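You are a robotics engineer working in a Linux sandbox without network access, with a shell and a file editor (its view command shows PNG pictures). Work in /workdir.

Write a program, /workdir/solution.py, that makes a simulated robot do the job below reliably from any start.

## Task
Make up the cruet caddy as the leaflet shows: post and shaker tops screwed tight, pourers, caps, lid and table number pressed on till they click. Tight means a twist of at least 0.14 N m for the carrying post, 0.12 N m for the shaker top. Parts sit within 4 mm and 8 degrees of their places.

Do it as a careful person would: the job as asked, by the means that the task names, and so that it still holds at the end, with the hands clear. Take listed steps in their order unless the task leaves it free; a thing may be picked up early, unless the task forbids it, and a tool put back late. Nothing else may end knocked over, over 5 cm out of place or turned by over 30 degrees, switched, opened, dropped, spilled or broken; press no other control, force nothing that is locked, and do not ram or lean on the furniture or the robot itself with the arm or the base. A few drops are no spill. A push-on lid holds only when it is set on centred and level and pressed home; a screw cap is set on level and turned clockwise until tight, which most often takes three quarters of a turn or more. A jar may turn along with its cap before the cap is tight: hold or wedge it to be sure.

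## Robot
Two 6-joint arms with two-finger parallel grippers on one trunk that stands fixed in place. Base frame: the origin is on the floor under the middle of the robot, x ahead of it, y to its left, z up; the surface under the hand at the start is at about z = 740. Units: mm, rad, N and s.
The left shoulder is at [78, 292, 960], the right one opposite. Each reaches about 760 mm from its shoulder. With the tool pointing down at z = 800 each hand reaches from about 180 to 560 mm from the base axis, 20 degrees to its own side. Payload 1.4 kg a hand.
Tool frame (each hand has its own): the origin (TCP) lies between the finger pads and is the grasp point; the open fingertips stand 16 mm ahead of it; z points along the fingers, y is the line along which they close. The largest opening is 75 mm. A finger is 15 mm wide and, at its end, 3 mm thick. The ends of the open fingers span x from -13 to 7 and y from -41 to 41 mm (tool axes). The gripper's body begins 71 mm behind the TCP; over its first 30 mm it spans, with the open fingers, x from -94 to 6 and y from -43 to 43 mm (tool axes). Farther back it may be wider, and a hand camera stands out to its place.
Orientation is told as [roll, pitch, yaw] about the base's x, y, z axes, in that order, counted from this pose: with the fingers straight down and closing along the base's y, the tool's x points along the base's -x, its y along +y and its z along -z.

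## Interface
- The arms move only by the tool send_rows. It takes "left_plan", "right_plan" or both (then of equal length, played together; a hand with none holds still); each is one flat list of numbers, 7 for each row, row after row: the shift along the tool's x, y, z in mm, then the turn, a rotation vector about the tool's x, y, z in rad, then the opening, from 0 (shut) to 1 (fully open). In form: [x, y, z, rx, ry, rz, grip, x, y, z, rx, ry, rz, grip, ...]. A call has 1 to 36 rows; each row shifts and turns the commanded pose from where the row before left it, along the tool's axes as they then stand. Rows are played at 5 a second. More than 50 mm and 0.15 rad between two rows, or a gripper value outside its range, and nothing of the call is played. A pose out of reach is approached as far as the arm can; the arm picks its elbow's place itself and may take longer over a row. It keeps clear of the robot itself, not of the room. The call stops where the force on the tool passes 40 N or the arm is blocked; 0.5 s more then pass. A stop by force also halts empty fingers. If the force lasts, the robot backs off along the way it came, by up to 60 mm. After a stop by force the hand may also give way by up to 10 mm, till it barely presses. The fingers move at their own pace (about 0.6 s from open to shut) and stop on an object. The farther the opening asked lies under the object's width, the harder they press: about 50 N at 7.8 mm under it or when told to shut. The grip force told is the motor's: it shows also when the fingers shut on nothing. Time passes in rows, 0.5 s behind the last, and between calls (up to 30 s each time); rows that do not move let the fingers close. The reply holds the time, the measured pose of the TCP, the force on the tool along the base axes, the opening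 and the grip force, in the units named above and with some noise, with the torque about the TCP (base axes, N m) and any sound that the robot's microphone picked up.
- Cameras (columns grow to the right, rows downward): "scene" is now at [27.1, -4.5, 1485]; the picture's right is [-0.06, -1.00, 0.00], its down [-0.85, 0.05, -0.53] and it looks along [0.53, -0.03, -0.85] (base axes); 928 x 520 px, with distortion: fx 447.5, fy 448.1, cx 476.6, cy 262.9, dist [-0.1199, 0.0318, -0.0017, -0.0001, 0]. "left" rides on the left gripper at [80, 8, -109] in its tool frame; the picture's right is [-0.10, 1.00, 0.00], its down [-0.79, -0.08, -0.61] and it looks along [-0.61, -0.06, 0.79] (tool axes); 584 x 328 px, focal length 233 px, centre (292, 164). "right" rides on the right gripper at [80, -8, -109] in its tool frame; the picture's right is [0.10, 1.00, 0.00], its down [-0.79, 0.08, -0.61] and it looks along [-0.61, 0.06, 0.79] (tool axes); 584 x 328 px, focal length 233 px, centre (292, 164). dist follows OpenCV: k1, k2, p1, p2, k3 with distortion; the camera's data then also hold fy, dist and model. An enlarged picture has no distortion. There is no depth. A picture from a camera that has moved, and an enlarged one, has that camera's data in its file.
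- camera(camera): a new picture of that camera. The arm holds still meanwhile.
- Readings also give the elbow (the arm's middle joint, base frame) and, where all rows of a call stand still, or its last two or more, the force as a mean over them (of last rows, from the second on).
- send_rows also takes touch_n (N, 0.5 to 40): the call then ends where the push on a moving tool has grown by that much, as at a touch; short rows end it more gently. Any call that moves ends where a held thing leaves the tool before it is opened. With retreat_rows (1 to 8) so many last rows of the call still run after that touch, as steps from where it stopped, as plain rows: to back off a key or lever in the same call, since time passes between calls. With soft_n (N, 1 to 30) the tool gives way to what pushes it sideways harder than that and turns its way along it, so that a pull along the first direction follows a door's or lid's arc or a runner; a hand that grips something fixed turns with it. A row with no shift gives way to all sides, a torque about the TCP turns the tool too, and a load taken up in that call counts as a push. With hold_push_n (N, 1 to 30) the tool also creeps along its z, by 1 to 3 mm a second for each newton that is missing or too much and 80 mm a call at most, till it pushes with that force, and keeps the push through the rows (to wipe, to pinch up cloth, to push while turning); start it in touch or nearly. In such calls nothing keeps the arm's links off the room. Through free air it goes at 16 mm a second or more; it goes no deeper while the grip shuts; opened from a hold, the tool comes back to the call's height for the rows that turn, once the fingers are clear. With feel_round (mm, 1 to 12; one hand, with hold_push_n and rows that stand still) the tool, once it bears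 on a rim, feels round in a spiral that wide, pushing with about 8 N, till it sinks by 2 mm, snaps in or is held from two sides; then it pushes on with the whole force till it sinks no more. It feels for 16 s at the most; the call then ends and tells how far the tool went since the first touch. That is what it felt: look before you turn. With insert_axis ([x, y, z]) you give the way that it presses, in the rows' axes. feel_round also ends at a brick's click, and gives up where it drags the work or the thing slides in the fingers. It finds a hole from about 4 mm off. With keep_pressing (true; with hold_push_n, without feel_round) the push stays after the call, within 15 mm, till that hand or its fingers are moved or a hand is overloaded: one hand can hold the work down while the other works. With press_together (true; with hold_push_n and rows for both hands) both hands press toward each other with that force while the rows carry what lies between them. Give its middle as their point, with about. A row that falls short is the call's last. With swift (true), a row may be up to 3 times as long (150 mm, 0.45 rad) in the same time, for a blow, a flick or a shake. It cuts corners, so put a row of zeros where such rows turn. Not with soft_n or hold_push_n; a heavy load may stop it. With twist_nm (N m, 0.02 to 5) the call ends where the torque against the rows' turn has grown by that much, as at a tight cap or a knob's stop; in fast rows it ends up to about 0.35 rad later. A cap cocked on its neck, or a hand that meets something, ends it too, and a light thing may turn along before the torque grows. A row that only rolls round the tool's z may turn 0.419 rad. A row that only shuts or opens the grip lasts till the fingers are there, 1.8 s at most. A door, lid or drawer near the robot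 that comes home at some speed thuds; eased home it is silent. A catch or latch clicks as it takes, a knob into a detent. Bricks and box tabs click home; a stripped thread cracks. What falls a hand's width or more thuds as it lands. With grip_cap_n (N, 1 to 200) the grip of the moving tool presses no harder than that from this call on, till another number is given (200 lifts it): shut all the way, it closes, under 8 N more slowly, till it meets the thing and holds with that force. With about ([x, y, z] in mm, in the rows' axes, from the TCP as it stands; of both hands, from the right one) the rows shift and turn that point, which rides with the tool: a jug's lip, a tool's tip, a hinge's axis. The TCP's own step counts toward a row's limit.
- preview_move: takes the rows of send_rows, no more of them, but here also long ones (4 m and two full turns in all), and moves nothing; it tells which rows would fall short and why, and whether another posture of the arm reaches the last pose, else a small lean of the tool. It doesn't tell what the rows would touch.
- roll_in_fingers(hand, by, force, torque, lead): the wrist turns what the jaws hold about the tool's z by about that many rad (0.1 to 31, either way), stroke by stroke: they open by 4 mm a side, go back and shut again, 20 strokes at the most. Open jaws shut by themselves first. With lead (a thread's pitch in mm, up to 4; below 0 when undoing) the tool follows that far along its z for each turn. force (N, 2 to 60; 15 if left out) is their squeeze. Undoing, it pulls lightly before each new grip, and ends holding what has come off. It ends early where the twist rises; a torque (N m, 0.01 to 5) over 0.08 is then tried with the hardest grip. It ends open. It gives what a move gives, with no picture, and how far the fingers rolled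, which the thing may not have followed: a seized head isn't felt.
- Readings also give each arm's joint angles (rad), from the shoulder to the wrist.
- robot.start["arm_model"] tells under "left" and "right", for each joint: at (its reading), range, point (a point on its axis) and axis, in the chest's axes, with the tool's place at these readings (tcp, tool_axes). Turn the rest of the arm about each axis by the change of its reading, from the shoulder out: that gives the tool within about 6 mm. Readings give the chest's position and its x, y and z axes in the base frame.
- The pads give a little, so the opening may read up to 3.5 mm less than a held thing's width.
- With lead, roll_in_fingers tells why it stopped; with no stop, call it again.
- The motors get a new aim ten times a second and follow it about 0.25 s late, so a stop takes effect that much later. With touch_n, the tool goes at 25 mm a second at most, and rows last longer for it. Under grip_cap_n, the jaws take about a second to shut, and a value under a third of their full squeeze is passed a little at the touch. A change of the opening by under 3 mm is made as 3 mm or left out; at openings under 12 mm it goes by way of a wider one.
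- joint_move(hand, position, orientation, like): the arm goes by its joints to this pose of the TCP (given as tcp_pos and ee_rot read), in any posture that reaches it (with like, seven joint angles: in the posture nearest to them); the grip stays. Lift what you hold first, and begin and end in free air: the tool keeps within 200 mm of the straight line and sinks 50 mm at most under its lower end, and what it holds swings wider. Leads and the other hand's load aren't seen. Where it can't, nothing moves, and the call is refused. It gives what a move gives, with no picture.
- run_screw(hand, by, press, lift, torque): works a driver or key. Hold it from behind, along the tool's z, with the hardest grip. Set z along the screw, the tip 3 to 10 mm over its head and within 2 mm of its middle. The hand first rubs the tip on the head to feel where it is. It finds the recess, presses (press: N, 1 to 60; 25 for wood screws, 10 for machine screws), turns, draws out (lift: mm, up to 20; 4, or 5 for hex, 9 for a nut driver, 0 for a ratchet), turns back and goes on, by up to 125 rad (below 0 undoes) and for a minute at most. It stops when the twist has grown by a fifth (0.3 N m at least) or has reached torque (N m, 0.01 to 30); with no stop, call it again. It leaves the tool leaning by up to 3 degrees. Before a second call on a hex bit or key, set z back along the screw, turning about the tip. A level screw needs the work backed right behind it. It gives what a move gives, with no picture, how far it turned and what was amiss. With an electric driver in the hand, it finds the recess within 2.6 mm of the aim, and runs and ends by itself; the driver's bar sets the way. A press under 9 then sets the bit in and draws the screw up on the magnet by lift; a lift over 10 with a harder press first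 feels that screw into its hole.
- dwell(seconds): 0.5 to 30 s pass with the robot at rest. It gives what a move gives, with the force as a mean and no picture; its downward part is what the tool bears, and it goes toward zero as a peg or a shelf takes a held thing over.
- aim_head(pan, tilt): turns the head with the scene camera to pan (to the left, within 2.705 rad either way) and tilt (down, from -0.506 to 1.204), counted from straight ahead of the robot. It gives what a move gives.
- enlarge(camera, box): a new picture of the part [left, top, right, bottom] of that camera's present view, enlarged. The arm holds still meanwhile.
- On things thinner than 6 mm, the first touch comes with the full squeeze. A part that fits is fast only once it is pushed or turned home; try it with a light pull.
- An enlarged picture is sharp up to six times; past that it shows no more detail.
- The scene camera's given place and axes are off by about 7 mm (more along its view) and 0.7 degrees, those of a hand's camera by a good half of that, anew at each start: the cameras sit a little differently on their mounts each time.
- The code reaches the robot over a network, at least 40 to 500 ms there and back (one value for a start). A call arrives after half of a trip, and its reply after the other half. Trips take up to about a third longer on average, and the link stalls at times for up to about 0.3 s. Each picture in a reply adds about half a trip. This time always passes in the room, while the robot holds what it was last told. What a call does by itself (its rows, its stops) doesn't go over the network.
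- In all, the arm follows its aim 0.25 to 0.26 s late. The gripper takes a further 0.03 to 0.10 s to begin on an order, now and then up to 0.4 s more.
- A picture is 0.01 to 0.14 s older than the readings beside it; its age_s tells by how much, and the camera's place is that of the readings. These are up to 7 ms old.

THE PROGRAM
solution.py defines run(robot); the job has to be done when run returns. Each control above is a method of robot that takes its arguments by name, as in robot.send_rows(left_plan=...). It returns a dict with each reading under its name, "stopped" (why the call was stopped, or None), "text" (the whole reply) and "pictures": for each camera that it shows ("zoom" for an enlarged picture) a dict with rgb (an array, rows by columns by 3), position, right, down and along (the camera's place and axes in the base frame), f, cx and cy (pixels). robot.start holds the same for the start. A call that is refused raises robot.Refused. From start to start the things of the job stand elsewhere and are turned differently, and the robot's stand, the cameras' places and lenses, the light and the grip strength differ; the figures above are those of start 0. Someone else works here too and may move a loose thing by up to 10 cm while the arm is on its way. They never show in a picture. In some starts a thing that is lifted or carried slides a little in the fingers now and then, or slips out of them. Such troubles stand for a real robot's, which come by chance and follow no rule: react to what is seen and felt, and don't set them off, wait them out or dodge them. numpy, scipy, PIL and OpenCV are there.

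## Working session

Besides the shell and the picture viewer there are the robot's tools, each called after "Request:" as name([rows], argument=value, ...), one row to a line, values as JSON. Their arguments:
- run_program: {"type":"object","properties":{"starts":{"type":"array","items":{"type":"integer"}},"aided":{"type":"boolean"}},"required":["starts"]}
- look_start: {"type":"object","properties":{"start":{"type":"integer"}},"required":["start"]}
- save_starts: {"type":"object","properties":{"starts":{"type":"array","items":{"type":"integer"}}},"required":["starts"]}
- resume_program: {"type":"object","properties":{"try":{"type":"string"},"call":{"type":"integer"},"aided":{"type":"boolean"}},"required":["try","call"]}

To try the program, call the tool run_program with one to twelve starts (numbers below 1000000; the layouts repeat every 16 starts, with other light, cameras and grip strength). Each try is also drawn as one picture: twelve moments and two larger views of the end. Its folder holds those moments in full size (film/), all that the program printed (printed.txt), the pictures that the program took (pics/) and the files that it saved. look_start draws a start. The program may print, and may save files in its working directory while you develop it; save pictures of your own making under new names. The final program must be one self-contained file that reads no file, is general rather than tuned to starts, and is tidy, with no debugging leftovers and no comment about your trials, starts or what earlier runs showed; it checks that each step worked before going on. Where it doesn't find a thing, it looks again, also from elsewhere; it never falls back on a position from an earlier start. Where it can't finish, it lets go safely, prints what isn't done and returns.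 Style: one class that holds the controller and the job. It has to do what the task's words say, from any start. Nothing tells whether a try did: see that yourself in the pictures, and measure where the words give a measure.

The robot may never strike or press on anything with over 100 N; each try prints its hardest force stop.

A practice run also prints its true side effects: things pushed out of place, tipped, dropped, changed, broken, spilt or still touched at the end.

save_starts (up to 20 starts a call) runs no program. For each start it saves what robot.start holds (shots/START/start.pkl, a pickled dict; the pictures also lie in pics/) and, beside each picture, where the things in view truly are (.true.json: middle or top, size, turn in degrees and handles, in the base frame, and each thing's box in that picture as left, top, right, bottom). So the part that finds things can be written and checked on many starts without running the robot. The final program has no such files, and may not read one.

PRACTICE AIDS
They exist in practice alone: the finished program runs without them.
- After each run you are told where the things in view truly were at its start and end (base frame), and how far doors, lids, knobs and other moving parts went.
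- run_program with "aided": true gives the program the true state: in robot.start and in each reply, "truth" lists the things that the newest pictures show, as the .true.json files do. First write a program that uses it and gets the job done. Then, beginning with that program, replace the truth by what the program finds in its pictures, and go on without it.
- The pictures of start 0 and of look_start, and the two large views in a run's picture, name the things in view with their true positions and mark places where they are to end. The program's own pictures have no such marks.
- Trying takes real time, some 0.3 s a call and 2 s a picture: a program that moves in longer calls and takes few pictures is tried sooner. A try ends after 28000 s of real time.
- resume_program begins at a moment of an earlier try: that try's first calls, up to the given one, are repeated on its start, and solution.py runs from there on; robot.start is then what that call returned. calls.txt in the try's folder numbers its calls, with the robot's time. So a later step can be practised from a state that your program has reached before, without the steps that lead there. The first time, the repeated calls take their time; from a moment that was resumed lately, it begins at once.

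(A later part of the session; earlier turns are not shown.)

```bash
cd /workdir && cat src/a_head.py src/b_shapes.py src/b_table.py src/c_vision.py
```

```text
"""Makes up the cruet caddy in the order of its leaflet, with two soft arms and three cameras."""
from itertools import product
from types import SimpleNamespace as Record

import cv2
import numpy as np
from scipy.ndimage import gaussian_filter1d, maximum_filter
from scipy.sparse.csgraph import dijkstra
from scipy.spatial import ConvexHull
from scipy.spatial.transform import Rotation

# ---------------------------------------------------------------------------------------------
# Poses: 4 x 4 matrices, in mm and rad. Most functions also take stacks of them.
# ---------------------------------------------------------------------------------------------
TABLE = 740.0
X, Y, Z = np.eye(3)
DEG = np.pi / 180
DOWN = np.diag([-1.0, 1.0, -1.0, 1.0])


def unit(v):
    return v / np.maximum(np.linalg.norm(v, axis=-1, keepdims=True), 1e-9)


def shift(v):
    v = np.asarray(v, float)
    pose = np.broadcast_to(np.eye(4), v.shape[:-1] + (4, 4)).copy()
    pose[..., :3, 3] = v
    return pose


def turn(axis, angle=1.0):
    v = np.asarray(axis, float) * np.asarray(angle, float)[..., None]
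    pose = shift(np.zeros(v.shape))
    pose[..., :3, :3] = Rotation.from_rotvec(v.reshape(-1, 3)).as_matrix().reshape(v.shape + (3,))
    return pose


def inverse(pose):
    back = pose.copy()
    back[..., :3, :3] = np.swapaxes(pose[..., :3, :3], -1, -2)
    back[..., :3, 3] = -np.einsum("...ji,...j->...i", pose[..., :3, :3], pose[..., :3, 3])
    return back


def carry(pose, points):
    """Points of a pose's own frame, told in the outer frame."""
    points = np.asarray(points, float)
    moved = points @ np.swapaxes(pose[..., :3, :3], -1, -2)
    return moved + (pose[..., None, :3, 3] if points.ndim > 1 else pose[..., :3, 3])


def nudged(pose, step):
    """The pose shifted by step[:3] and turned about its own origin by step[3:], in outer axes."""
    moved = turn(step[..., 3:]) @ pose
    moved[..., :3, 3] = pose[..., :3, 3] + step[..., :3]
    return moved


def step_between(start, end):
    """The step for which nudged(start, step) is end."""
    spin = end[..., :3, :3] @ np.swapaxes(start[..., :3, :3], -1, -2)
    spin = Rotation.from_matrix(spin.reshape(-1, 3, 3)).as_rotvec().reshape(spin.shape[:-1])
    return np.concatenate([end[..., :3, 3] - start[..., :3, 3], spin], -1)


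def angle_between(a, b):
    return np.arccos(np.clip(np.sum(unit(a) * unit(b), -1), -1, 1))


def heading(v):
    return np.arctan2(v[..., 1], v[..., 0])


def wrapped(angle, period=2 * np.pi):
    return (angle + period / 2) % period - period / 2


def lever(start, end):
    """Maps a step of one pose to the step of another that is fixed to it."""
    matrix = np.eye(6)
    matrix[:3, 3:] = np.cross(np.eye(3), end[:3, 3] - start[:3, 3]).T
    return matrix


def in_axes(pose):
    """Maps a step told in a pose's own axes to the outer axes."""
    return np.kron(np.eye(2), pose[:3, :3])


def spread(shifts, turns, axes=np.eye(4)):
    """Covariance of a step, from its deviations in mm and degrees along the given axes."""
    sigma = np.concatenate([np.broadcast_to(shifts, 3), np.broadcast_to(turns, 3) * DEG])
    return in_axes(axes) @ np.diag(sigma ** 2) @ in_axes(axes).T


def changed(record, **fields):
    return Record(**{**vars(record), **fields})


# ---------------------------------------------------------------------------------------------
# The parts. Each has its origin in the middle of its underside and z up, as it stands at the end.
# ---------------------------------------------------------------------------------------------
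def box_corners(low, high):
    return np.array([(x, y, z) for x in (low[0], high[0]) for y in (low[1], high[1])
                     for z in (low[2], high[2])], float)


def box_lines(low, high):
    corners = box_corners(low, high)
    return [(corners[i], corners[i | bit]) for i in range(8) for bit in (1, 2, 4) if not i & bit]


def level_frame(x, y, z, length, width):
    lines = box_lines((x - length / 2, y - width / 2, z), (x + length / 2, y + width / 2, z + 1))
    return [(start, end) for start, end in lines if start[2] == end[2] == z]


def centred_box(length, width, height):
    return (-length / 2, -width / 2, 0), (length / 2, width / 2, height)


def make_shape(profile=(), creases=(), boxes=(), hulls=(), rings=(), lines=(), colour=None, spots=None):
    """A profile of (radius, height) turned about z, boxes and convex hulls, and the edges that show.

    Creases are circles round z, rings level circles elsewhere; spots are points that show the colour.
    """
    profile = np.array(profile, float).reshape(-1, 2)
    solids = [box_corners(*box) for box in boxes] + [np.array(hull, float) for hull in hulls]
    rim = np.concatenate(solids + [np.c_[profile[:, :1] * way[:2], profile[:, 1]] for way in (X, -X, Y, -Y)])
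    middle = (rim.min(0) + rim.max(0)) / 2
    return Record(
        cones=np.hstack([profile[:-1], profile[1:]]), boxes=np.array(boxes, float),
        hulls=[np.unique(ConvexHull(solid).equations.round(6), axis=0) for solid in solids],
        rings=[(0, 0, z, radius) for radius, z in creases] + list(rings),
        lines=[np.array(line, float) for line in lines], colour=colour, spots=spots, rim=rim,
        middle=middle, radius=np.linalg.norm(rim - middle, axis=1).max(), height=rim[:, 2].max())


def turned_shape(profile, creases, colour, coloured, stripes=()):
    """A turned part; creases are indices of its profile, coloured is (radius, from, to)."""
    radius, low, high = coloured
    spots = [(radius * np.cos(2.4 * i), radius * np.sin(2.4 * i), z) for i, z in enumerate(np.linspace(low, high, 24))]
    stripes = [(np.max(profile, 0)[0] + 0.2, z) for z in stripes]
    return make_shape(profile, [profile[i] for i in creases] + stripes, colour=colour, spots=np.array(spots))


def box_shape(size, colour, lines=(), coloured=None, **more):
    box = centred_box(*size)
    low, high = np.array(coloured or box, float)
    spots = low + (high - low) * (0.1 + 0.8 * (np.outer(np.arange(48) + 0.5, [1 / 48, 0.618, 0.755]) % 1))
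    return make_shape(boxes=[box], lines=box_lines(*box) + list(lines), colour=colour, spots=spots, **more)


BLOCK_TOP = 30.0
CRUET = [(0, 0), (22.5, 0), (24.2, 2.3), (24.2, 66), (22.4, 75.4), (18.4, 82), (14.5, 88.4), (11.8, 95),
         (11.4, 108.3), (12.3, 109.3), (12.3, 111.1), (11.4, 112.1), (8, 112.1), (8, 90), (0, 90)]
CRUET_STRIPES = (34.1, 36.1, 56.3, 58.3)
SHAKER = [(0, 0), (16.5, 0), (18.05, 2.1), (18.05, 46), (17, 49.4), (13.6, 49.4), (13.6, 62.3), (11.4, 62.3),
          (11.4, 56), (0, 56)]
SHAKER_STRIPES = (24.2, 25.5, 42.7, 44)
SHAPES = {
    "block": box_shape((240, 164, BLOCK_TOP), "wood",
                       level_frame(-58.4, 61, BLOCK_TOP, 88, 24.6) + level_frame(57.6, 61, BLOCK_TOP, 92, 6),
                       rings=[(-75, 8, BLOCK_TOP, 25.6), (75, 8, BLOCK_TOP, 25.6), (-75, -54, BLOCK_TOP, 19.2),
                              (75, -54, BLOCK_TOP, 19.2), (0, -54, BLOCK_TOP, 17.2)]),
    "stand": box_shape((160, 80, 20), "white", level_frame(0, 0, 2, 160, 80),
                       rings=[(-50, 0, 20, 8.15), (0, 0, 20, 8.15), (55, 0, 20, 13.7)]),
    "holder": box_shape((100, 44, 22), "wood"),
    "leaflet": box_shape((430, 6, 320), "white"),
    "menu": box_shape((89.4, 3.6, 124.8), "red", [((-44.7, y, 99.7), (44.7, y, 99.7)) for y in (-1.8, 1.8)],
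                      ((-44.7, -1.8, 100), (44.7, 1.8, 124.8))),
    "napkins": box_shape((84.4, 22, 85), "white"),
    "oil": turned_shape(CRUET, (2, 10, 12), "green", (14, 10, 80), CRUET_STRIPES),
    "vinegar": turned_shape(CRUET, (2, 10, 12), "red", (14, 10, 80), CRUET_STRIPES),
    "salt": turned_shape(SHAKER, (2, 6, 7), "white", (11, 5, 50), SHAKER_STRIPES),
    "pepper": turned_shape(SHAKER, (2, 6, 7), "black", (11, 5, 50), SHAKER_STRIPES),
    "pot": turned_shape([(0, 0), (14.5, 0), (16, 2.6), (16, 45), (13, 45), (13, 54), (10.9, 54), (10, 54), (10, 68),
                         (0, 68)], (2, 3, 5), "yellow", (10, 5, 38), (21.8, 23, 38.5, 39.8)),
    "lid": turned_shape([(0, 0), (16, 0), (16, 25.6), (15.1, 25.6), (15.1, 29), (8, 30.5), (0, 31)], (1, 2, 4),
                        "blue", (10, 5, 27)),
    "top": turned_shape([(0, 0), (17.45, 0), (17.45, 12.2), (15.95, 15.9), (8, 17.8), (1, 18.3), (0, 18.3)],
                        (1, 2, 3, 5), "steel", (8, 14, 17)),
    "number": turned_shape([(0, 0), (16.1, 0), (16.1, 21.6), (13, 24.6), (0, 24.6)], (1, 2, 3), "white", (9, 15, 24)),
    "post": turned_shape([(0, 0), (12.5, 0), (12.5, 13), (6, 13.5), (6, 101), (7, 101), (13.95, 108), (13.95, 133),
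                          (10.4, 137.7), (3.5, 137.7), (3.5, 148), (0, 148)], (1, 2, 6, 7, 10), "wood", (8, 112, 134)),
    "pourer": turned_shape([(0, 0), (6.5, 0), (7.5, 1), (7.5, 10.5), (11.5, 10.5), (11.5, 20.2), (10.2, 21.4),
                            (4.4, 21.4), (3.05, 31.2), (2.75, 50.5), (0, 50.5)], (2, 4, 5, 9), "wood", (4, 1, 9)),
    "cap": turned_shape([(0, 0), (7.15, 0), (7.15, 16), (5, 18), (0, 18)], (1, 2, 3), "black", (4, 3, 15)),
}

# Where a turned part is gripped: its width there, how far behind the fingertips, and at which heights.
GRIPS = {
    "oil": (48, 14, (60, 50)), "vinegar": (48, 14, (60, 50)), "salt": (36, 10, (39, 34)), "pepper": (36, 10, (39, 34)),
    "pot": (32, 10, (37, 33)), "lid": (32, 10, (18, 22)), "top": (35, 7, (9.5, 12)), "number": (32, 9, (13, 16)),
    "post": (28, 13, (123,)), "pourer": (23, 7, (16,)), "cap": (14, 7, (9,)),
    "menu": (4, 14, (108, 90)), "napkins": (22, 14, (70, 58)),
}


# ---------------------------------------------------------------------------------------------
# Seeing: the outline of a known shape is laid over a picture and moved till it meets the edges.
# ---------------------------------------------------------------------------------------------
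def camera_pose(picture):
    pose = shift(picture["position"])
    pose[:3, :3] = Rotation.from_matrix(np.transpose([picture[axis] for axis in ("right", "down", "along")])).as_matrix()
    return pose


def plain_view(camera, picture):
    """A picture's lens and its place as given; the pose is the place as far as it is known."""
    rgb = picture["rgb"].astype(np.float32)
    return Record(camera=camera, rgb=rgb, size=np.array(rgb.shape[1::-1]), f=picture["f"], levels={},
                  centre=np.array([picture["cx"], picture["cy"]]), bulge=np.array(picture.get("dist", (0, 0)))[:2],
                  given=camera_pose(picture), pose=camera_pose(picture),
                  faint=2.0 + 0.6 * np.median(np.abs(rgb[2:] - rgb[:-2]).mean(-1)))


def box_round(view, points, most):
    """The part of a camera's whole view that shows the points, enlarged so many times at most."""
    flat = np.clip((project(view, points)[0] - view.centre) / view.f, -1.5, 1.5)
    squares = np.sum(flat ** 2, -1, keepdims=True)
    pixels = flat * (1 + view.bulge[0] * squares + view.bulge[1] * squares ** 2) * view.f + view.centre
    pixels = np.clip(pixels, 0, view.size)
    size = view.size * np.clip(np.max((np.ptp(pixels, axis=0) + 8) / view.size), 1 / most, 1)
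    low = np.clip((pixels.min(0) + pixels.max(0) - size) / 2, 0, view.size - size)
    return np.r_[low, np.minimum(low + size, view.size)].tolist()


def project(view, points):
    """Pixels and depths of points in a view, whose pose has the axes right, down and along."""
    local = carry(inverse(view.pose), points)
    depth = np.maximum(local[..., 2], 1.0)
    return local[..., :2] / depth[..., None] * view.f + view.centre, depth


def in_frame(view, pixels, border=3):
    return np.all((pixels >= border) & (pixels < view.size - 1 - border), -1)


def on_level(view, pixels, height):
    """Where the rays through these pixels meet a level plane."""
    flat = (np.asarray(pixels, float) - view.centre) / view.f
    rays = np.concatenate([flat, np.ones(flat.shape[:-1] + (1,))], -1) @ view.pose[:3, :3].T
    length = (height - view.pose[2, 3]) / np.minimum(rays[..., 2:], -1e-3)
    return view.pose[:3, 3] + rays * length


def outline(shape, eye, pitch):
    """Points on a shape's creases and limbs as seen from eye, and their directions."""
    points, tangents = [], []
    for x, y, z, radius in shape.rings:
        angle = np.linspace(0, 2 * np.pi, max(8, int(2 * np.pi * radius / pitch)), endpoint=False)
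        radial = np.stack([np.cos(angle), np.sin(angle), 0 * angle], -1)
        points.append([x, y, z] + radius * radial)
        tangents.append(np.cross(Z, radial))
    lines = list(shape.lines)
    for r0, z0, r1, z1 in shape.cones[shape.cones[:, 3] > shape.cones[:, 1]]:
        cosine = (r0 + (r1 - r0) / (z1 - z0) * (eye[2] - z0)) / max(np.hypot(*eye[:2]), 1e-6)
        if abs(cosine) < 1:
            for angle in heading(eye) + np.arccos(cosine) * np.array([-1, 1]):
                radial = np.array([np.cos(angle), np.sin(angle), 0])
                lines.append((r0 * radial + z0 * Z, r1 * radial + z1 * Z))
    for start, end in lines:
        count = max(1, int(np.linalg.norm(end - start) / pitch))
        points.append(start + np.outer((np.arange(count) + 0.5) / count, end - start))
        tangents.append(np.tile(unit(end - start), (count, 1)))
    return np.concatenate(points), np.concatenate(tangents)


def hidden_by(thing, points, eye, grow=0.0):
    """Which points the thing, made larger by grow, hides from the eye."""
    if hasattr(thing, "balls"):
        ways, offsets = unit(eye - points), thing.balls[:, :3] - points[:, None]
        along = np.clip(np.einsum("pbi,pi->pb", offsets, ways), 0, np.linalg.norm(eye - points, axis=1)[:, None])
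        return np.any(np.linalg.norm(offsets - along[..., None] * ways[:, None], axis=-1) < thing.balls[:, 3] + grow, 1)
    to_local = inverse(thing.pose)
    start = carry(to_local, points)
    way = unit(carry(to_local, eye) - start)
    hidden = np.zeros(len(points), bool)
    along = np.sum((thing.shape.middle - start) * way, -1)
    miss = np.linalg.norm(start + way * np.maximum(along, 0)[:, None] - thing.shape.middle, axis=-1)
    near = miss < thing.shape.radius + grow
    if not near.any():
        return hidden
    start, way, hit = start[near], way[near], np.zeros(near.sum(), bool)
    with np.errstate(divide="ignore", invalid="ignore"):
        for planes in thing.shape.hulls:
            rate = way @ planes[:, :3].T
            depth = -(start @ planes[:, :3].T + planes[:, 3] + 0.3 - grow) / rate
            enter = np.where(rate < 0, depth, 0).max(-1)
            leave = np.where(rate >= 0, depth, 1e9).min(-1)
            hit |= leave > np.maximum(enter, 0)
        if len(thing.shape.cones):
            r0, z0, r1, z1 = thing.shape.cones.T
            (x, y, z), (dx, dy, dz) = start.T[..., None], way.T[..., None]
            slope = (r1 - r0) / np.where(z1 == z0, 1, z1 - z0)
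            radius = r0 + slope * (z - z0) + np.sign(z1 - z0) * (grow - 0.2)
            a = dx ** 2 + dy ** 2 - (slope * dz) ** 2
            b = x * dx + y * dy - radius * slope * dz
            root = np.sqrt(b ** 2 - a * (x ** 2 + y ** 2 - radius ** 2))
            for t in ((-b - root) / a, (-b + root) / a):
                hit |= ((t > 0.7) & ((z + t * dz - z0) * (z + t * dz - z1) < 0)).any(-1)
            t = (z0 - z) / dz
            radius = np.hypot(x + t * dx, y + t * dy)
            hit |= ((z1 == z0) & (t > 0.7) & ((radius - r0) * (radius - r1) < 0)).any(-1)
    hidden[near] = hit
    return hidden


def in_sight(view, points, blockers):
    pixels, depth = project(view, points)
    seen = in_frame(view, pixels) & (depth > 20)
    for thing in blockers:
        if seen.any():
            seen[seen] = ~hidden_by(thing, points[seen], view.pose[:3, 3], 1.5)
    return seen


def contour(view, thing, blockers=(), spacing=4.0):
    """The visible outline of a thing: points in its own frame, their pixels and pixel normals."""
    eye = view.pose[:3, 3]
    distance = np.linalg.norm(carry(thing.pose, thing.shape.middle) - eye)
    pitch = max(spacing * distance / view.f, thing.shape.radius / 40)
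    local, tangents = outline(thing.shape, carry(inverse(thing.pose), eye), pitch)
    points = carry(thing.pose, local)
    seen = in_sight(view, points, [other for other in blockers if other.name != thing.name])
    seen[seen] = ~hidden_by(thing, points[seen], eye)
    pixels = project(view, points[seen])[0]
    along = unit(project(view, carry(thing.pose, (local + 0.1 * tangents)[seen]))[0] - pixels)
    return local[seen], pixels, along[:, ::-1] * [1, -1]


def edges_across(view, pixels, normals, reach):
    """Offsets and strengths (0 to 1) of the clearest edges along each normal."""
    offsets = np.arange(-reach - 3, reach + 3.1, 0.5)
    profile = 0
    for side in (-2.4, -1.2, 0, 1.2, 2.4):
        line = pixels + side * normals[:, ::-1] * [1, -1]
        grid = (line[:, None] + offsets[:, None] * normals[:, None] - 0.5).astype(np.float32)
        profile = profile + cv2.remap(view.rgb, grid, None, cv2.INTER_LINEAR, borderMode=cv2.BORDER_REPLICATE) / 5
    slope = np.linalg.norm(2 * gaussian_filter1d(profile, 1.6, axis=1, order=1), axis=-1)[:, 5:-5]
    left, middle, right = slope[:, :-2], slope[:, 1:-1], slope[:, 2:]
    peaks = np.where((middle > left) & (middle >= right), middle, 0)
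    place = offsets[6:-6] + 0.25 * (right - left) / np.maximum(2 * middle - left - right, 1e-6)
    best = np.argsort(-peaks, axis=1)[:, :5]
    strength = np.take_along_axis(peaks, best, 1) ** 2
    return np.take_along_axis(place, best, 1), strength / (strength + view.faint ** 2)


def pixel_slopes(view, thing, points, directions):
    """How far the points' pixels move along the directions, for each part of a step of the thing."""
    pixels, depth = project(view, points)
    sideways = np.sum(directions * (pixels - view.centre), -1, keepdims=True) / view.f
    across = np.hstack([directions, -sideways]) @ view.pose[:3, :3].T * (view.f / depth)[:, None]
    return np.hstack([across, np.cross(points - thing.pose[:3, 3], across)])


def fit(view, thing, blockers, guess, reach):
    """Moves a thing from a guessed pose, within its spread, till its outline meets the edges.

    The copy that comes back tells how much of the outline was in sight (seen) and found (support),
    how unlikely the move is (surprise), and the picture's information and pull at that pose.
    """
    moved = changed(thing, pose=guess, support=0.0, surprise=0.0)
    for span in (reach, max(reach / 2, 3), 3):
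        local, pixels, normals = contour(view, moved, blockers)
        moved.seen = len(local)
        if moved.seen < 8:
            return changed(moved, support=0.0)
        offsets, strengths = edges_across(view, pixels, normals, np.ceil(span))
        targets = offsets + np.sum(pixels * normals, -1)[:, None]
        for width in np.geomspace(span * 0.7, max(span * 0.25, 0.9), 4):
            points = carry(moved.pose, local)
            pixels, depth = project(view, points)
            misses = targets - np.sum(pixels * normals, -1)[:, None]
            votes = strengths * np.exp(-0.5 * (misses / width) ** 2)
            total = votes.sum(-1)
            miss = np.sum(votes * misses, -1) / (total + 1e-9)
            weight = total / (total + 0.3) / (width ** 2 + (0.4 * view.f / depth) ** 2)
            slopes = pixel_slopes(view, moved, points, normals)
            moved.information = slopes.T @ (slopes * weight[:, None])
            wish = slopes.T @ (weight * miss) + moved.information @ step_between(thing.pose, moved.pose)
            moved.pull = np.linalg.solve(np.eye(6) + moved.information @ thing.spread, wish)
            moved.pose = nudged(thing.pose, thing.spread @ moved.pull)
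    slack = np.hypot(1.0, 0.2 * view.f / depth)[:, None]
    moved.support = float((strengths * np.exp(-0.5 * (misses / slack) ** 2)).max(-1).mean())
    moved.surprise = float(moved.pull @ thing.spread @ moved.pull)
    return moved


def shape_doubt(view, thing):
    """How far off a fit may be because the shape is not exact: mostly along the line of sight."""
    middle = shift(carry(thing.pose, thing.shape.middle))
    ray, radius = middle[:3, 3] - view.pose[:3, 3], thing.shape.radius
    doubt = spread(0.15, 0.15 / radius / DEG)
    doubt[:3, :3] += np.outer(ray, ray) * (0.15 / radius) ** 2
    return lever(middle, thing.pose) @ doubt @ lever(middle, thing.pose).T


def shrunk(view, factor):
    """The view at a smaller size, with maps of how clear an edge is for eight directions of its normal."""
    if factor not in view.levels:
        small = cv2.resize(view.rgb, None, fx=1 / factor, fy=1 / factor, interpolation=cv2.INTER_AREA)
        smooth = cv2.GaussianBlur(small, (0, 0), 0.9)
        gx, gy = cv2.Sobel(smooth, -1, 1, 0) / 8, cv2.Sobel(smooth, -1, 0, 1) / 8
        xx, xy, yy = (cv2.GaussianBlur(part.sum(-1), (0, 0), 0.8) for part in (gx * gx, gx * gy, gy * gy))
        maps = [np.maximum(((xx - yy) * np.cos(angle) + 2 * xy * np.sin(angle)) / (xx + yy + view.faint ** 2), 0)
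                for angle in np.arange(8) * np.pi / 4]
        view.levels[factor] = changed(
            view, rgb=small, f=view.f / factor, centre=view.centre / factor, size=np.array(small.shape[1::-1]),
            edges=[cv2.GaussianBlur((aligned ** 2).astype(np.float32), (0, 0), 0.8) for aligned in maps])
    return view.levels[factor]


def mean_over(maps, layers, pixels, reach):
    """Mean of the maps' values at the pixels, for each shift of them up to reach."""
    total = np.zeros((2 * reach + 1, 2 * reach + 1), np.float32)
    height, width = maps[0].shape
    for layer, (u, v) in zip(layers, pixels.astype(int)):
        top, left = max(v - reach, 0), max(u - reach, 0)
        part = maps[layer][top:min(v + reach + 1, height), left:min(u + reach + 1, width)]
        row, column = top - v + reach, left - u + reach
        total[row:row + part.shape[0], column:column + part.shape[1]] += part
    return total / max(len(pixels), 1)


def guesses(view, thing, blockers):
    """Likely poses of a thing within its spread, and how many pixels off they may still be."""
    local, pixels, normals = contour(view, thing, blockers)
    if len(local) < 8:
        return [], 0
    points = carry(thing.pose, local)
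    slopes = pixel_slopes(view, thing, points, normals)
    if np.mean(np.sum(slopes @ thing.spread * slopes, -1)) < 1.5 ** 2:
        return [thing.pose], 5
    sliding = pixel_slopes(view, thing, np.tile(points.mean(0), (2, 1)), np.eye(2))
    firmness = np.linalg.inv(sliding @ thing.spread @ sliding.T + 0.01 * np.eye(2))
    gain = thing.spread @ sliding.T @ firmness
    sizes, ways = np.linalg.eigh(thing.spread - gain @ sliding @ thing.spread)
    ways = ways * np.sqrt(np.maximum(sizes, 0))
    _, sizes, mixes = np.linalg.svd(slopes @ ways / np.sqrt(len(local)), full_matrices=False)
    factor = int(np.clip(min(max(sizes[0] / 3, view.f / project(view, points[0])[1] / 1.5), pixels.std(0).max() / 9), 1, 4))
    small = shrunk(view, factor)
    reach = int(min(3.5 / np.sqrt(np.linalg.eigvalsh(firmness)[0]) / factor + 2, 150))
    shifts = factor * np.stack(np.meshgrid(*[np.arange(-reach, reach + 1)] * 2), -1)
    counts = np.minimum(np.round(1.1 * sizes[:3] / factor), (6, 2, 1)).astype(int)
    found = []
    for amounts in product(*[np.linspace(-2.5, 2.5, 2 * count + 1) if count else [0] for count in counts]):
        if np.dot(amounts, amounts) < 9:
            pose = nudged(thing.pose, ways @ mixes[:3].T @ amounts)
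            _, pixels, normals = contour(small, changed(thing, pose=pose), blockers, 3.0)
            score = mean_over(small.edges, np.round(heading(normals) * 8 / np.pi).astype(int) % 8, pixels, reach)
            score -= 0.006 * (np.sum(shifts @ firmness * shifts, -1) + np.dot(amounts, amounts))
            peaks = np.where(score == maximum_filter(score, 7), score, -1).ravel()
            found += [(peaks[i], nudged(pose, gain @ shifts.reshape(-1, 2)[i])) for i in np.argsort(-peaks)[:3]]
    found.sort(key=lambda candidate: -candidate[0])
    return [pose for score, pose in found[:4] if score > 0.7 * found[0][0]], 3 + 3 * factor


def find(view, thing, blockers):
    """The best fit of a thing in a view, or None where it is out of sight."""
    poses, reach = guesses(view, thing, blockers)
    fits = [fit(view, thing, blockers, pose, reach) for pose in poses]
    return max(fits, key=lambda found: found.support - 0.004 * found.surprise, default=None)
```

```bash
cd /workdir && cat src/d_arm.py src/e_grasp.py src/f_belief.py
```

```text
# ---------------------------------------------------------------------------------------------
# The arms: joint angles, how the true hand strays from its readings, and what it would touch.
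# ---------------------------------------------------------------------------------------------
SIDES = {"left": 1, "right": -1}
OTHER = {"left": "right", "right": "left"}
LOWEST = np.array([-2.58, -1.3, 0.45, -1.53, 0.04, -2.05])
HIGHEST = np.array([2.58, 2.05, 3.05, 1.53, 3.10, 2.05])
KNUCKLE = np.array([-44, 0, -166.3])
FINGERTIP = 16.0
FULLY_OPEN = 75.0
STIFFNESS = 2.3
FRICTION = np.array([0.07, 0.19, 0.21, 0.35, 0.26, 0.35]) * DEG
ROW_WEIGHTS = np.array([1, 1, 1, 150, 150, 150.0])


def arm_base(side):
    return np.array([60.0, 300.0 * side, 960.0])


def read_tool(reply, hand):
    pose = shift(reply[hand + "_tcp_pos"])
    pose[:3, :3] = Rotation.from_euler("xyz", reply[hand + "_ee_rot"]).as_matrix()
    return pose @ DOWN


def posture(side, tool):
    """Joint angles, axes and pivots for tool poses, and how far the joints are from their limits."""
    tool_x, tool_z = tool[..., :3, 0], tool[..., :3, 2]
    knuckle = carry(tool, KNUCKLE)
    radial = unit((knuckle - arm_base(side)) * [1, 1, 0])
    across = np.cross(Z, radial)
    swing = np.arcsin(np.clip(np.sum(tool_z * across, -1), -1, 1))
    pitch = np.arctan2(np.sum(tool_z * radial, -1), -tool_z[..., 2])[..., None]
    hinge = np.cos(pitch) * radial + np.sin(pitch) * Z
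    roll = np.arctan2(np.sum(np.cross(hinge, tool_x) * tool_z, -1), -np.sum(hinge * tool_x, -1))
    wrist = knuckle - 74 * (np.sin(pitch) * radial - np.cos(pitch) * Z)
    shoulder = arm_base(side) + 20 * radial
    out, up = np.sum((wrist - shoulder) * radial, -1), wrist[..., 2] - shoulder[..., 2]
    upper, fore = 264.0, np.hypot(245, 60)
    bend = np.arccos(np.clip((out ** 2 + up ** 2 - upper ** 2 - fore ** 2) / (2 * upper * fore), -1, 1))
    lean = np.arctan2(out, up) - np.arctan2(fore * np.sin(bend), upper + fore * np.cos(bend))
    bend = bend + np.arctan2(60, 245)
    elbow = shoulder + upper * (np.sin(lean)[..., None] * radial + np.cos(lean)[..., None] * Z)
    angles = np.stack([-heading(radial), lean, bend, np.pi - pitch[..., 0] - lean - bend, np.pi / 2 + swing, roll], -1)
    return Record(angles=angles, margin=np.minimum(angles - LOWEST, HIGHEST - angles).min(-1), pitch=pitch,
                  axes=np.stack([Z + 0 * across, across, across, across, hinge, tool_z], -2),
                  pivots=np.stack([shoulder - 20 * radial, shoulder, elbow, wrist, knuckle, knuckle], -2))


STRAY_SIZES = np.r_[[2.5 * DEG] * 6, [12] * 3, [0.9 * DEG] * 3, [1.5] * 3, [0.4 * DEG] * 3, [0.8 * DEG] * 3]


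def stray_slopes(side, tool):
    """The tool's step for each of an arm's errors: joint zeros, the base's pose, the tool's, and sag."""
    arm = posture(side, tool)
    tip = tool[..., None, :3, 3]
    joints = np.concatenate([np.cross(arm.axes, tip - arm.pivots), arm.axes], -1)
    own, outer = np.swapaxes(tool[..., :3, :3], -1, -2), np.broadcast_to(np.eye(3), tool.shape[:-2] + (3, 3))
    base_turns = np.concatenate([np.cross(outer, tip - arm_base(side)), outer], -1)
    load = np.cross(arm.axes, tip - 100 * own[..., 2:, :] - 44 * own[..., :1, :] - arm.pivots)[..., 2:] / 200
    rows = [joints, np.concatenate([outer, 0 * outer], -1), base_turns, np.concatenate([own, 0 * own], -1),
            np.concatenate([0 * own, own], -1), (joints * load)[..., 2:5, :]]
    return np.swapaxes(np.concatenate(rows, -2), -1, -2)


def finger_section(z):
    """A finger's far edge, inner face and outer face at z, in the tool's frame with the jaws shut."""
    return (np.interp(z, (-57, -50, -35, 16), (-94, -82, -54, -5.5)), np.interp(z, (-55, 10), (3.5, 0)),
            np.interp(z, (-52, -12, 16), (25.5, 7.9, 3.2)))


def finger_balls():
    balls = []
    for z in (14.7, 11.5, 8, 3, -3, -10, -18, -27, -37, -48, -58):
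        far, inner, outer = finger_section(z)
        radius = (outer - inner) / 2
        count = int(np.ceil((6.5 - far) / max(2 * radius, 5)))
        balls += [(x, inner + radius, z, radius) for x in np.linspace(far + radius, 6.5 - radius, count)]
    return np.array(balls)


FINGER_EDGES = [((5.55, 3.28, 14.5), (5.7, 7.75, -11.24)), ((5.7, 7.75, -11.24), (5.97, 14.45, -28)),
                ((5, 0, 15.87), (-5.34, 0, 15.87)), ((-5.34, 0, 15.87), (-19.8, 0.07, 0)),
                ((5.6, 0.2, 15.7), (5.8, 2.4, 15.7))]
FINGER_BALLS = finger_balls()
BODY_BALLS = np.array(
    [(x, y, -76, 14) for x in np.linspace(-81, -7, 4) for y in np.linspace(-33, 33, 4)]
    + [(-44, 0, z, 32) for z in (-105, -135, -165)] + [(-79, 0, -102, 19)]
    + [(x, 0, -124, 8) for x in range(-5, 70, 14)] + [(85, y, -122, 19) for y in (-8, 8)], float)


def hand_balls(opening):
    fingers = FINGER_BALLS + [0, opening / 2, 0, 0]
    return np.concatenate([fingers, fingers * [1, -1, 1, 1], BODY_BALLS])


def hand_shape(opening):
    """The fingers and the palm, as they stand in the way of a view."""
    hulls = [[(x, way * (opening / 2 + y), z) for z in levels for far, *faces in [finger_section(z)]
              for x in (far + 0.3, 5.4) for y in faces] for way in (-1, 1) for levels in ((16, -12), (-12, -52, -70))]
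    lines = [[(x, way * (opening / 2 + y), z) for x, y, z in line] for way in (-1, 1) for line in FINGER_EDGES]
    return changed(make_shape(hulls=hulls, lines=lines), middle=np.zeros(3))


def shape_balls(shape):
    """Balls that fill a shape."""
    balls = []
    for low, high in shape.boxes:
        radius = max((high - low).min() / 2, 3)
        steps = [np.linspace(a + min(radius, (b - a) / 2), b - min(radius, (b - a) / 2), int((b - a) / 18) + 1)
                 for a, b in zip(low, high)]
        balls += [(*point, radius) for point in np.stack(np.meshgrid(*steps), -1).reshape(-1, 3)]
    for r0, z0, r1, z1 in shape.cones[shape.cones[:, 3] > shape.cones[:, 1] + 3]:
        radius = max(r0, r1)
        inset = min(radius, (z1 - z0) / 2)
        balls += [(0, 0, z, radius) for z in np.linspace(z0 + inset, z1 - inset, int((z1 - z0) / 12) + 1)]
    return np.array(balls)


def distance_to(shape, points):
    """Distance from points, given in the shape's frame, to the shape."""
    offsets = [np.abs(points - (low + high) / 2) - (high - low) / 2 for low, high in shape.boxes]
    radial = np.hypot(points[:, 0], points[:, 1])
    for r0, z0, r1, z1 in shape.cones[shape.cones[:, 3] > shape.cones[:, 1]]:
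        offsets.append(np.stack([radial - max(r0, r1), np.abs(points[:, 2] - (z0 + z1) / 2) - (z1 - z0) / 2], -1))
    return np.min([np.linalg.norm(np.maximum(o, 0), axis=-1) + np.minimum(o.max(-1), 0) for o in offsets], 0)


def gap_to(things, centres, radii, enough=40.0):
    """For each set of balls, its gap to the nearest of the things, up to enough."""
    gaps = np.full(centres.shape[:-1], enough)
    radii = np.broadcast_to(radii, gaps.shape)
    low, high = centres.min(-2) - radii.max() - enough, centres.max(-2) + radii.max() + enough
    for thing in things:
        rim = carry(thing.pose, box_corners(thing.shape.rim.min(0), thing.shape.rim.max(0)))
        sets = np.flatnonzero(np.all((rim.max(0) > low) & (rim.min(0) < high), -1))
        outside = np.maximum(rim.min(0) - centres[sets], centres[sets] - rim.max(0)).max(-1)
        rows, columns = np.nonzero(outside < radii[sets] + enough)
        near = sets[rows], columns
        if len(rows):
            local = carry(inverse(thing.pose), centres[near])
            gaps[near] = np.minimum(gaps[near], distance_to(thing.shape, local) - radii[near])
    return gaps.min(-1)


def arm_balls(side, tools, opening):
    """Centres and radii of balls that fill the hand, the wrist and the forearm at each tool pose."""
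    balls, arm = hand_balls(opening), posture(side, tools)
    elbow, wrist, knuckle = arm.pivots[:, 2], arm.pivots[:, 3], arm.pivots[:, 4]
    links = [knuckle + 45 * arm.axes[:, 4], knuckle - 30 * arm.axes[:, 4]]
    links += [wrist + (elbow - wrist) * share for share in (0, 0.25, 0.5, 0.75, 1)]
    return (np.concatenate([carry(tools, balls[:, :3]), np.stack(links, 1)], 1),
            np.r_[balls[:, 3], 48, 35, 50, 55, 60, 60, 60])


def limb_balls(side, tool):
    """Balls that cover an arm from the shoulder to the palm."""
    centres, radii = arm_balls(side, tool[None], 0.0)
    shoulder, elbow = posture(side, tool).pivots[1:3]
    upper = np.c_[np.linspace(shoulder, elbow, 6), np.full(6, 55)]
    return np.concatenate([np.c_[centres[0], radii + 2][2 * len(FINGER_BALLS):], upper])


def clearance(side, tools, opening, things):
    """The gap from an arm to the things and the table; the fingertips may come close to the table."""
    centres, radii = arm_balls(side, tools, opening)
    above_table = centres[..., 2] - radii - TABLE + np.where(radii < 4, 10, 0)
    return np.minimum(gap_to(things, centres, radii), above_table.min(-1))


def way_length(start, end):
    step = step_between(start, end)
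    return np.linalg.norm(step[..., :3], axis=-1) + 150 * np.linalg.norm(step[..., 3:], axis=-1)


def straight(start, end):
    shares = np.linspace(0, 1, int(way_length(start, end) / 8) + 2)
    return nudged(start, np.outer(shares, step_between(start, end)))


def swing(side, start, end):
    """Tool poses from start to end that swing round the arm's base and turn the wrist's joints evenly."""
    ends = np.array([start, end])
    knuckles = carry(ends, KNUCKLE) - arm_base(side)
    wrists = Rotation.from_matrix((turn(Z, -heading(knuckles)) @ ends @ DOWN)[:, :3, :3]).as_euler("YXZ")
    first, last = np.c_[heading(knuckles), np.hypot(*knuckles.T[:2]), knuckles[:, 2], wrists]
    count = int(np.abs(last - first) @ (500, 1, 1, 200, 200, 100) / 14) + 2
    azimuth, radius, height, pitch, sway, roll = np.linspace(first, last, count).T
    return (shift(arm_base(side)) @ turn(Z, azimuth) @ shift(np.c_[radius, 0 * radius, height])
            @ turn(Y, pitch) @ turn(X, sway) @ turn(Z, roll) @ DOWN @ shift(-KNUCKLE))


def levelled(poses):
    """The poses, each turned the shortest way till its z points up."""
    axes = poses[..., :3, 2]
    return nudged(poses, np.concatenate([0 * axes, unit(np.cross(axes, Z)) * angle_between(axes, Z)[..., None]], -1))


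def paced(side, poses, pace):
    """Poses one row apart along a way, at pace mm a row, with a gentle start and end."""
    steps = step_between(poses[:-1], poses[1:])
    joints = np.abs(np.diff(posture(side, poses).angles, axis=0)).max(-1)
    times = np.r_[0, np.cumsum(1e-6 + np.max([np.linalg.norm(steps[:, :3], axis=1) / pace, joints / 0.15,
                                              np.linalg.norm(steps[:, 3:], axis=1) / min(0.14, pace / 120)], 0))]
    count = int(np.ceil(times[-1])) + 3 * int(times[-1] > 1.5)
    speeds = np.minimum(np.minimum(np.arange(1, count + 1), np.arange(count, 0, -1)), 2.5)
    moments = np.cumsum(speeds) / speeds.sum() * times[-1]
    index = np.clip(np.searchsorted(times, moments) - 1, 0, len(steps) - 1)
    return nudged(poses[index], steps[index] * ((moments - times[index]) / np.diff(times)[index])[:, None])


# ---------------------------------------------------------------------------------------------
# Grasps: tool poses in a part's own frame, each with a cost that says how little it is liked.
# ---------------------------------------------------------------------------------------------
SPINS = turn(Z, np.arange(36) * 10 * DEG)
NO_SPIN = np.eye(4)[None]


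def is_turned(thing):
    return len(thing.shape.cones) > 0


def is_upright(thing):
    return thing.pose[2, 2] > 0.8


def leaning_tool(tilt):
    """The tool pointing down, then leant so that it points along x and its camera sinks."""
    return turn(Y, -tilt) @ DOWN


def standing_grasps(kind):
    _, depth, heights = GRIPS[kind]
    grasps, costs = [], []
    for rank, height in enumerate(heights):
        for tilt in (0, 10, 20, 30, 40, 48, 60, 75, -15, -30):
            grasps.append(shift(height * Z) @ leaning_tool(tilt * DEG) @ shift((depth - FINGERTIP) * Z))
            costs.append((tilt / 35) ** 2 + 0.5 * rank)
    return np.array(grasps), np.array(costs)


def flat_grasps(kind):
    _, depth, heights = GRIPS[kind]
    grasps, costs = [], []
    for rank, height in enumerate(heights):
        for tilt in (0, 15, 30, 45, 60, 75, 88, -15, -30, -45, -60):
            for along in (0, -15, -30, 15, 30):
                if along * tilt <= 0 and (rank == 0 or abs(along) == 30 or tilt == 0):
                    grip = shift([along, 0, height]) @ leaning_tool(tilt * DEG) @ shift((depth - FINGERTIP) * Z)
                    grasps += [grip, turn(Z, np.pi) @ grip]
                    costs += [(tilt / 45) ** 2 + (along / 25) ** 2 + 0.5 * rank] * 2
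    return np.array(grasps), np.array(costs)


def lying_grasps(thing, skews):
    """Grasps from above, with the fingertips just off the table and skewed to the part's axis."""
    middle = carry(thing.pose, GRIPS[thing.kind][2][0] * Z)
    rise = middle[2] - TABLE - (1.5 if thing.kind == "cap" else 3.5)
    grasps, costs = [], []
    for tilt in np.array([0, 10, 20, 30, 40, 46, 51, -10, -20, -28, -34]) * DEG:
        down = np.array([np.sin(tilt), 0, np.cos(tilt)])
        corner = np.array([6.25 * np.clip(tilt / 0.5, -1, 1), 0, FINGERTIP])
        pinch = corner - (rise - (6.25 * abs(down[0]) - corner[0] * down[0])) * down
        for skew in skews:
            facing = turn(Z, heading(thing.pose[:3, 2]) + skew)
            grasps.append(inverse(thing.pose) @ shift(middle) @ facing @ leaning_tool(tilt) @ shift(-pinch))
            endwise = 0.3 if thing.kind == "cap" else 4.0
            costs.append((tilt / 0.7) ** 2 + 2 * np.sin(2 * skew) ** 2 + endwise * np.sin(skew) ** 2)
    return np.array(grasps), np.array(costs)


KINDS = {name: name.split()[0] for name in (
    "block", "stand", "holder", "leaflet", "post", "number", "menu", "napkins", "oil", "vinegar", "pourer 1",
    "pourer 2", "cap 1", "cap 2", "salt", "pepper", "pot", "lid", "top 1", "top 2")}
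LOCAL_STRAY = spread(1.0, 0.25)


class Setback(Exception):
    """A step did not work; the text says how."""


class CruetCaddy:
    """The controller and the job.

    One Kalman filter holds the errors of the scene camera, of both arms with their cameras, and of
    every thing's pose. Each outline that is found in a picture corrects all of them together.
    """

    def __init__(self, robot):
        self.robot, self.things, self.sounds = robot, {}, []
        self.random = np.random.default_rng(0)
        sizes = {"scene": 6, **dict.fromkeys(KINDS, 6)}
        for hand in SIDES:
            sizes.update({hand: len(STRAY_SIZES), hand + " local": 6, hand + " mount": 6})
        ends = np.cumsum(list(sizes.values()))
        self.slots = {name: slice(end - size, end) for (name, size), end in zip(sizes.items(), ends)}
        self.doubt = np.zeros((ends[-1], ends[-1]))
        self.scene_error = np.zeros(6)
        self.loosen("scene", spread(6, 0.6))
        self.cameras = {camera: plain_view(camera, picture) for camera, picture in robot.start["pictures"].items()}
        self.arms = {}
        for hand, side in SIDES.items():
            reading = read_tool(robot.start, hand)
            mount = inverse(reading) @ self.cameras[hand].given
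            self.arms[hand] = Record(
                side=side, reading=reading, aim=reading, stray=np.zeros(len(STRAY_SIZES)), local=np.zeros(6), held=None,
                given_mount=mount, mount=mount, width=robot.start[hand + "_width"], opening=robot.start[hand + "_width"])
            self.loosen(hand, np.diag(STRAY_SIZES ** 2))
            self.loosen(hand + " local", LOCAL_STRAY)
            self.loosen(hand + " mount", spread(3.6, 0.35))

    # ---- The filter ---------------------------------------------------------------------------

    def own(self, name):
        """Picks one body's errors out of all."""
        return np.eye(len(self.doubt))[self.slots[name]]

    def loosen(self, name, noise):
        self.doubt[self.slots[name], self.slots[name]] += noise

    def redefine(self, name, slopes, noise):
        """A body's errors are from now on these slopes of all errors, and some noise of their own."""
        self.doubt[self.slots[name]] = slopes @ self.doubt
        self.doubt[:, self.slots[name]] = self.doubt @ slopes.T
        self.loosen(name, noise)

    def stray(self, hand, readings):
        arm = self.arms[hand]
        return stray_slopes(arm.side, readings) @ arm.stray + arm.local

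    def tool(self, hand):
        """Where the tool truly is."""
        return nudged(self.arms[hand].reading, self.stray(hand, self.arms[hand].reading))

    def reading_for(self, hand, tools, rounds=3):
        readings = tools
        for _ in range(rounds):
            readings = nudged(tools, -self.stray(hand, readings))
        return readings

    def tool_slopes(self, hand):
        arm = self.arms[hand]
        return stray_slopes(arm.side, arm.reading) @ self.own(hand) + self.own(hand + " local")

    def thing_slopes(self, thing):
        if thing.hand is None:
            return self.own(thing.name)
        tool = self.tool(thing.hand)
        slopes = lever(tool, thing.pose) @ self.tool_slopes(thing.hand)
        return slopes + in_axes(tool) @ self.own(thing.name) if thing.name in KINDS else slopes

    def thing_pose(self, thing):
        thing = self.things.get(thing.name, thing)
        return thing.pose if thing.hand is None else self.tool(thing.hand) @ thing.in_hand

    def view_pose(self, view):
        if view.camera == "scene":
            return nudged(view.given, self.scene_error)
        return self.tool(view.camera) @ self.arms[view.camera].mount

    def view_slopes(self, view):
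        if view.camera == "scene":
            return self.own("scene")
        tool = self.tool(view.camera)
        return (lever(tool, view.pose) @ self.tool_slopes(view.camera)
                + in_axes(tool) @ self.own(view.camera + " mount"))

    def correct(self, change):
        self.scene_error += change[self.slots["scene"]]
        for hand, arm in self.arms.items():
            arm.stray += change[self.slots[hand]]
            arm.local += change[self.slots[hand + " local"]]
            arm.mount = nudged(arm.mount, change[self.slots[hand + " mount"]])
        for name, thing in self.things.items():
            if thing.hand is None:
                thing.pose = nudged(thing.pose, change[self.slots[name]])
            else:
                thing.in_hand = nudged(thing.in_hand, change[self.slots[name]])
                thing.pose = self.thing_pose(thing)

    def put(self, name, pose, noise, slopes=None):
        """Notes a thing at rest, as sure as the noise and what the slopes tie it to."""
        self.things[name] = Record(name=name, kind=KINDS[name], shape=SHAPES[KINDS[name]], pose=pose, hand=None)
        self.redefine(name, 0 * self.own(name) if slopes is None else slopes, noise)

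    def fingers(self, hand):
        return Record(name=hand + " fingers", kind="fingers", shape=hand_shape(self.arms[hand].width),
                      pose=self.tool(hand), hand=hand, in_hand=np.eye(4))

    # ---- Looking ------------------------------------------------------------------------------

    def note_reading(self, hand, reading):
        arm = self.arms[hand]
        kept = np.exp(-max(way_length(arm.reading, reading) - 0.5, 0) / 300)
        arm.reading, arm.local = reading, arm.local * kept
        if kept < 1:
            self.redefine(hand + " local", kept * self.own(hand + " local"), (1 - kept ** 2) * LOCAL_STRAY)
        if arm.held:
            arm.held.pose = self.thing_pose(arm.held)

    def call(self, control, **arguments):
        """Calls the robot and notes its readings."""
        reply = getattr(self.robot, control)(**arguments)
        for hand, arm in self.arms.items():
            if hand + "_tcp_pos" in reply:
                self.note_reading(hand, read_tool(reply, hand))
                arm.width = reply[hand + "_width"]
        return reply

    def whole_view(self, camera):
        """What a camera would take in now."""
        return changed(self.cameras[camera], pose=self.view_pose(self.cameras[camera]))

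    def picture(self, camera, points=None, most=6.0):
        """A new view of a camera, enlarged round the points if any are given."""
        if points is None:
            picture = self.call("camera", camera=camera)["pictures"][camera]
        else:
            box = box_round(self.whole_view(camera), points, most)
            picture = self.call("enlarge", camera=camera, box=box)["pictures"]["zoom"]
        view = plain_view(camera, picture)
        if camera in SIDES:
            self.note_reading(camera, view.given @ inverse(self.arms[camera].given_mount))
        view.pose = self.view_pose(view)
        return view

    def blockers(self, view):
        """All that may stand in the way of a view."""
        limbs = [Record(name=hand + " arm", balls=limb_balls(SIDES[hand], self.tool(hand)))
                 for hand in SIDES if hand != view.camera]
        return [*self.things.values(), *(self.fingers(hand) for hand in SIDES), *limbs]

    def sight(self, view, thing, noise=0.0):
        """Fits a thing in a view, within what the filter allows and the noise; nothing is noted yet."""
        view.pose = self.view_pose(view)
        thing = changed(thing, pose=self.thing_pose(thing))
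        slopes = self.thing_slopes(thing) - lever(view.pose, thing.pose) @ self.view_slopes(view)
        floor = shape_doubt(view, thing)
        view.levels = {factor: changed(level, pose=view.pose) for factor, level in view.levels.items()}
        return find(view, changed(thing, slopes=slopes, spread=slopes @ self.doubt @ slopes.T + floor + noise,
                                  floor=floor), self.blockers(view))

    def accept(self, view, found):
        """Corrects the filter by a fit."""
        seen, applied = inverse(view.pose) @ found.pose, np.zeros(len(self.doubt))
        cross = self.doubt @ found.slopes.T
        damping = np.linalg.inv(np.eye(6) + found.information @ (found.slopes @ cross + found.floor))
        for _ in range(3):
            miss = step_between(self.thing_pose(found), self.view_pose(view) @ seen) + found.slopes @ applied
            change = cross @ damping @ (found.pull + found.information @ miss)
            self.correct(change - applied)
            applied = change
        self.doubt -= cross @ damping @ found.information @ cross.T
        self.doubt = (self.doubt + self.doubt.T) / 2
        view.pose = self.view_pose(view)

    def observe(self, view, thing, least=0.5):
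        found = self.sight(view, thing)
        if found and found.support >= least and found.surprise < 30:
            self.accept(view, found)
            return True
        return False
```

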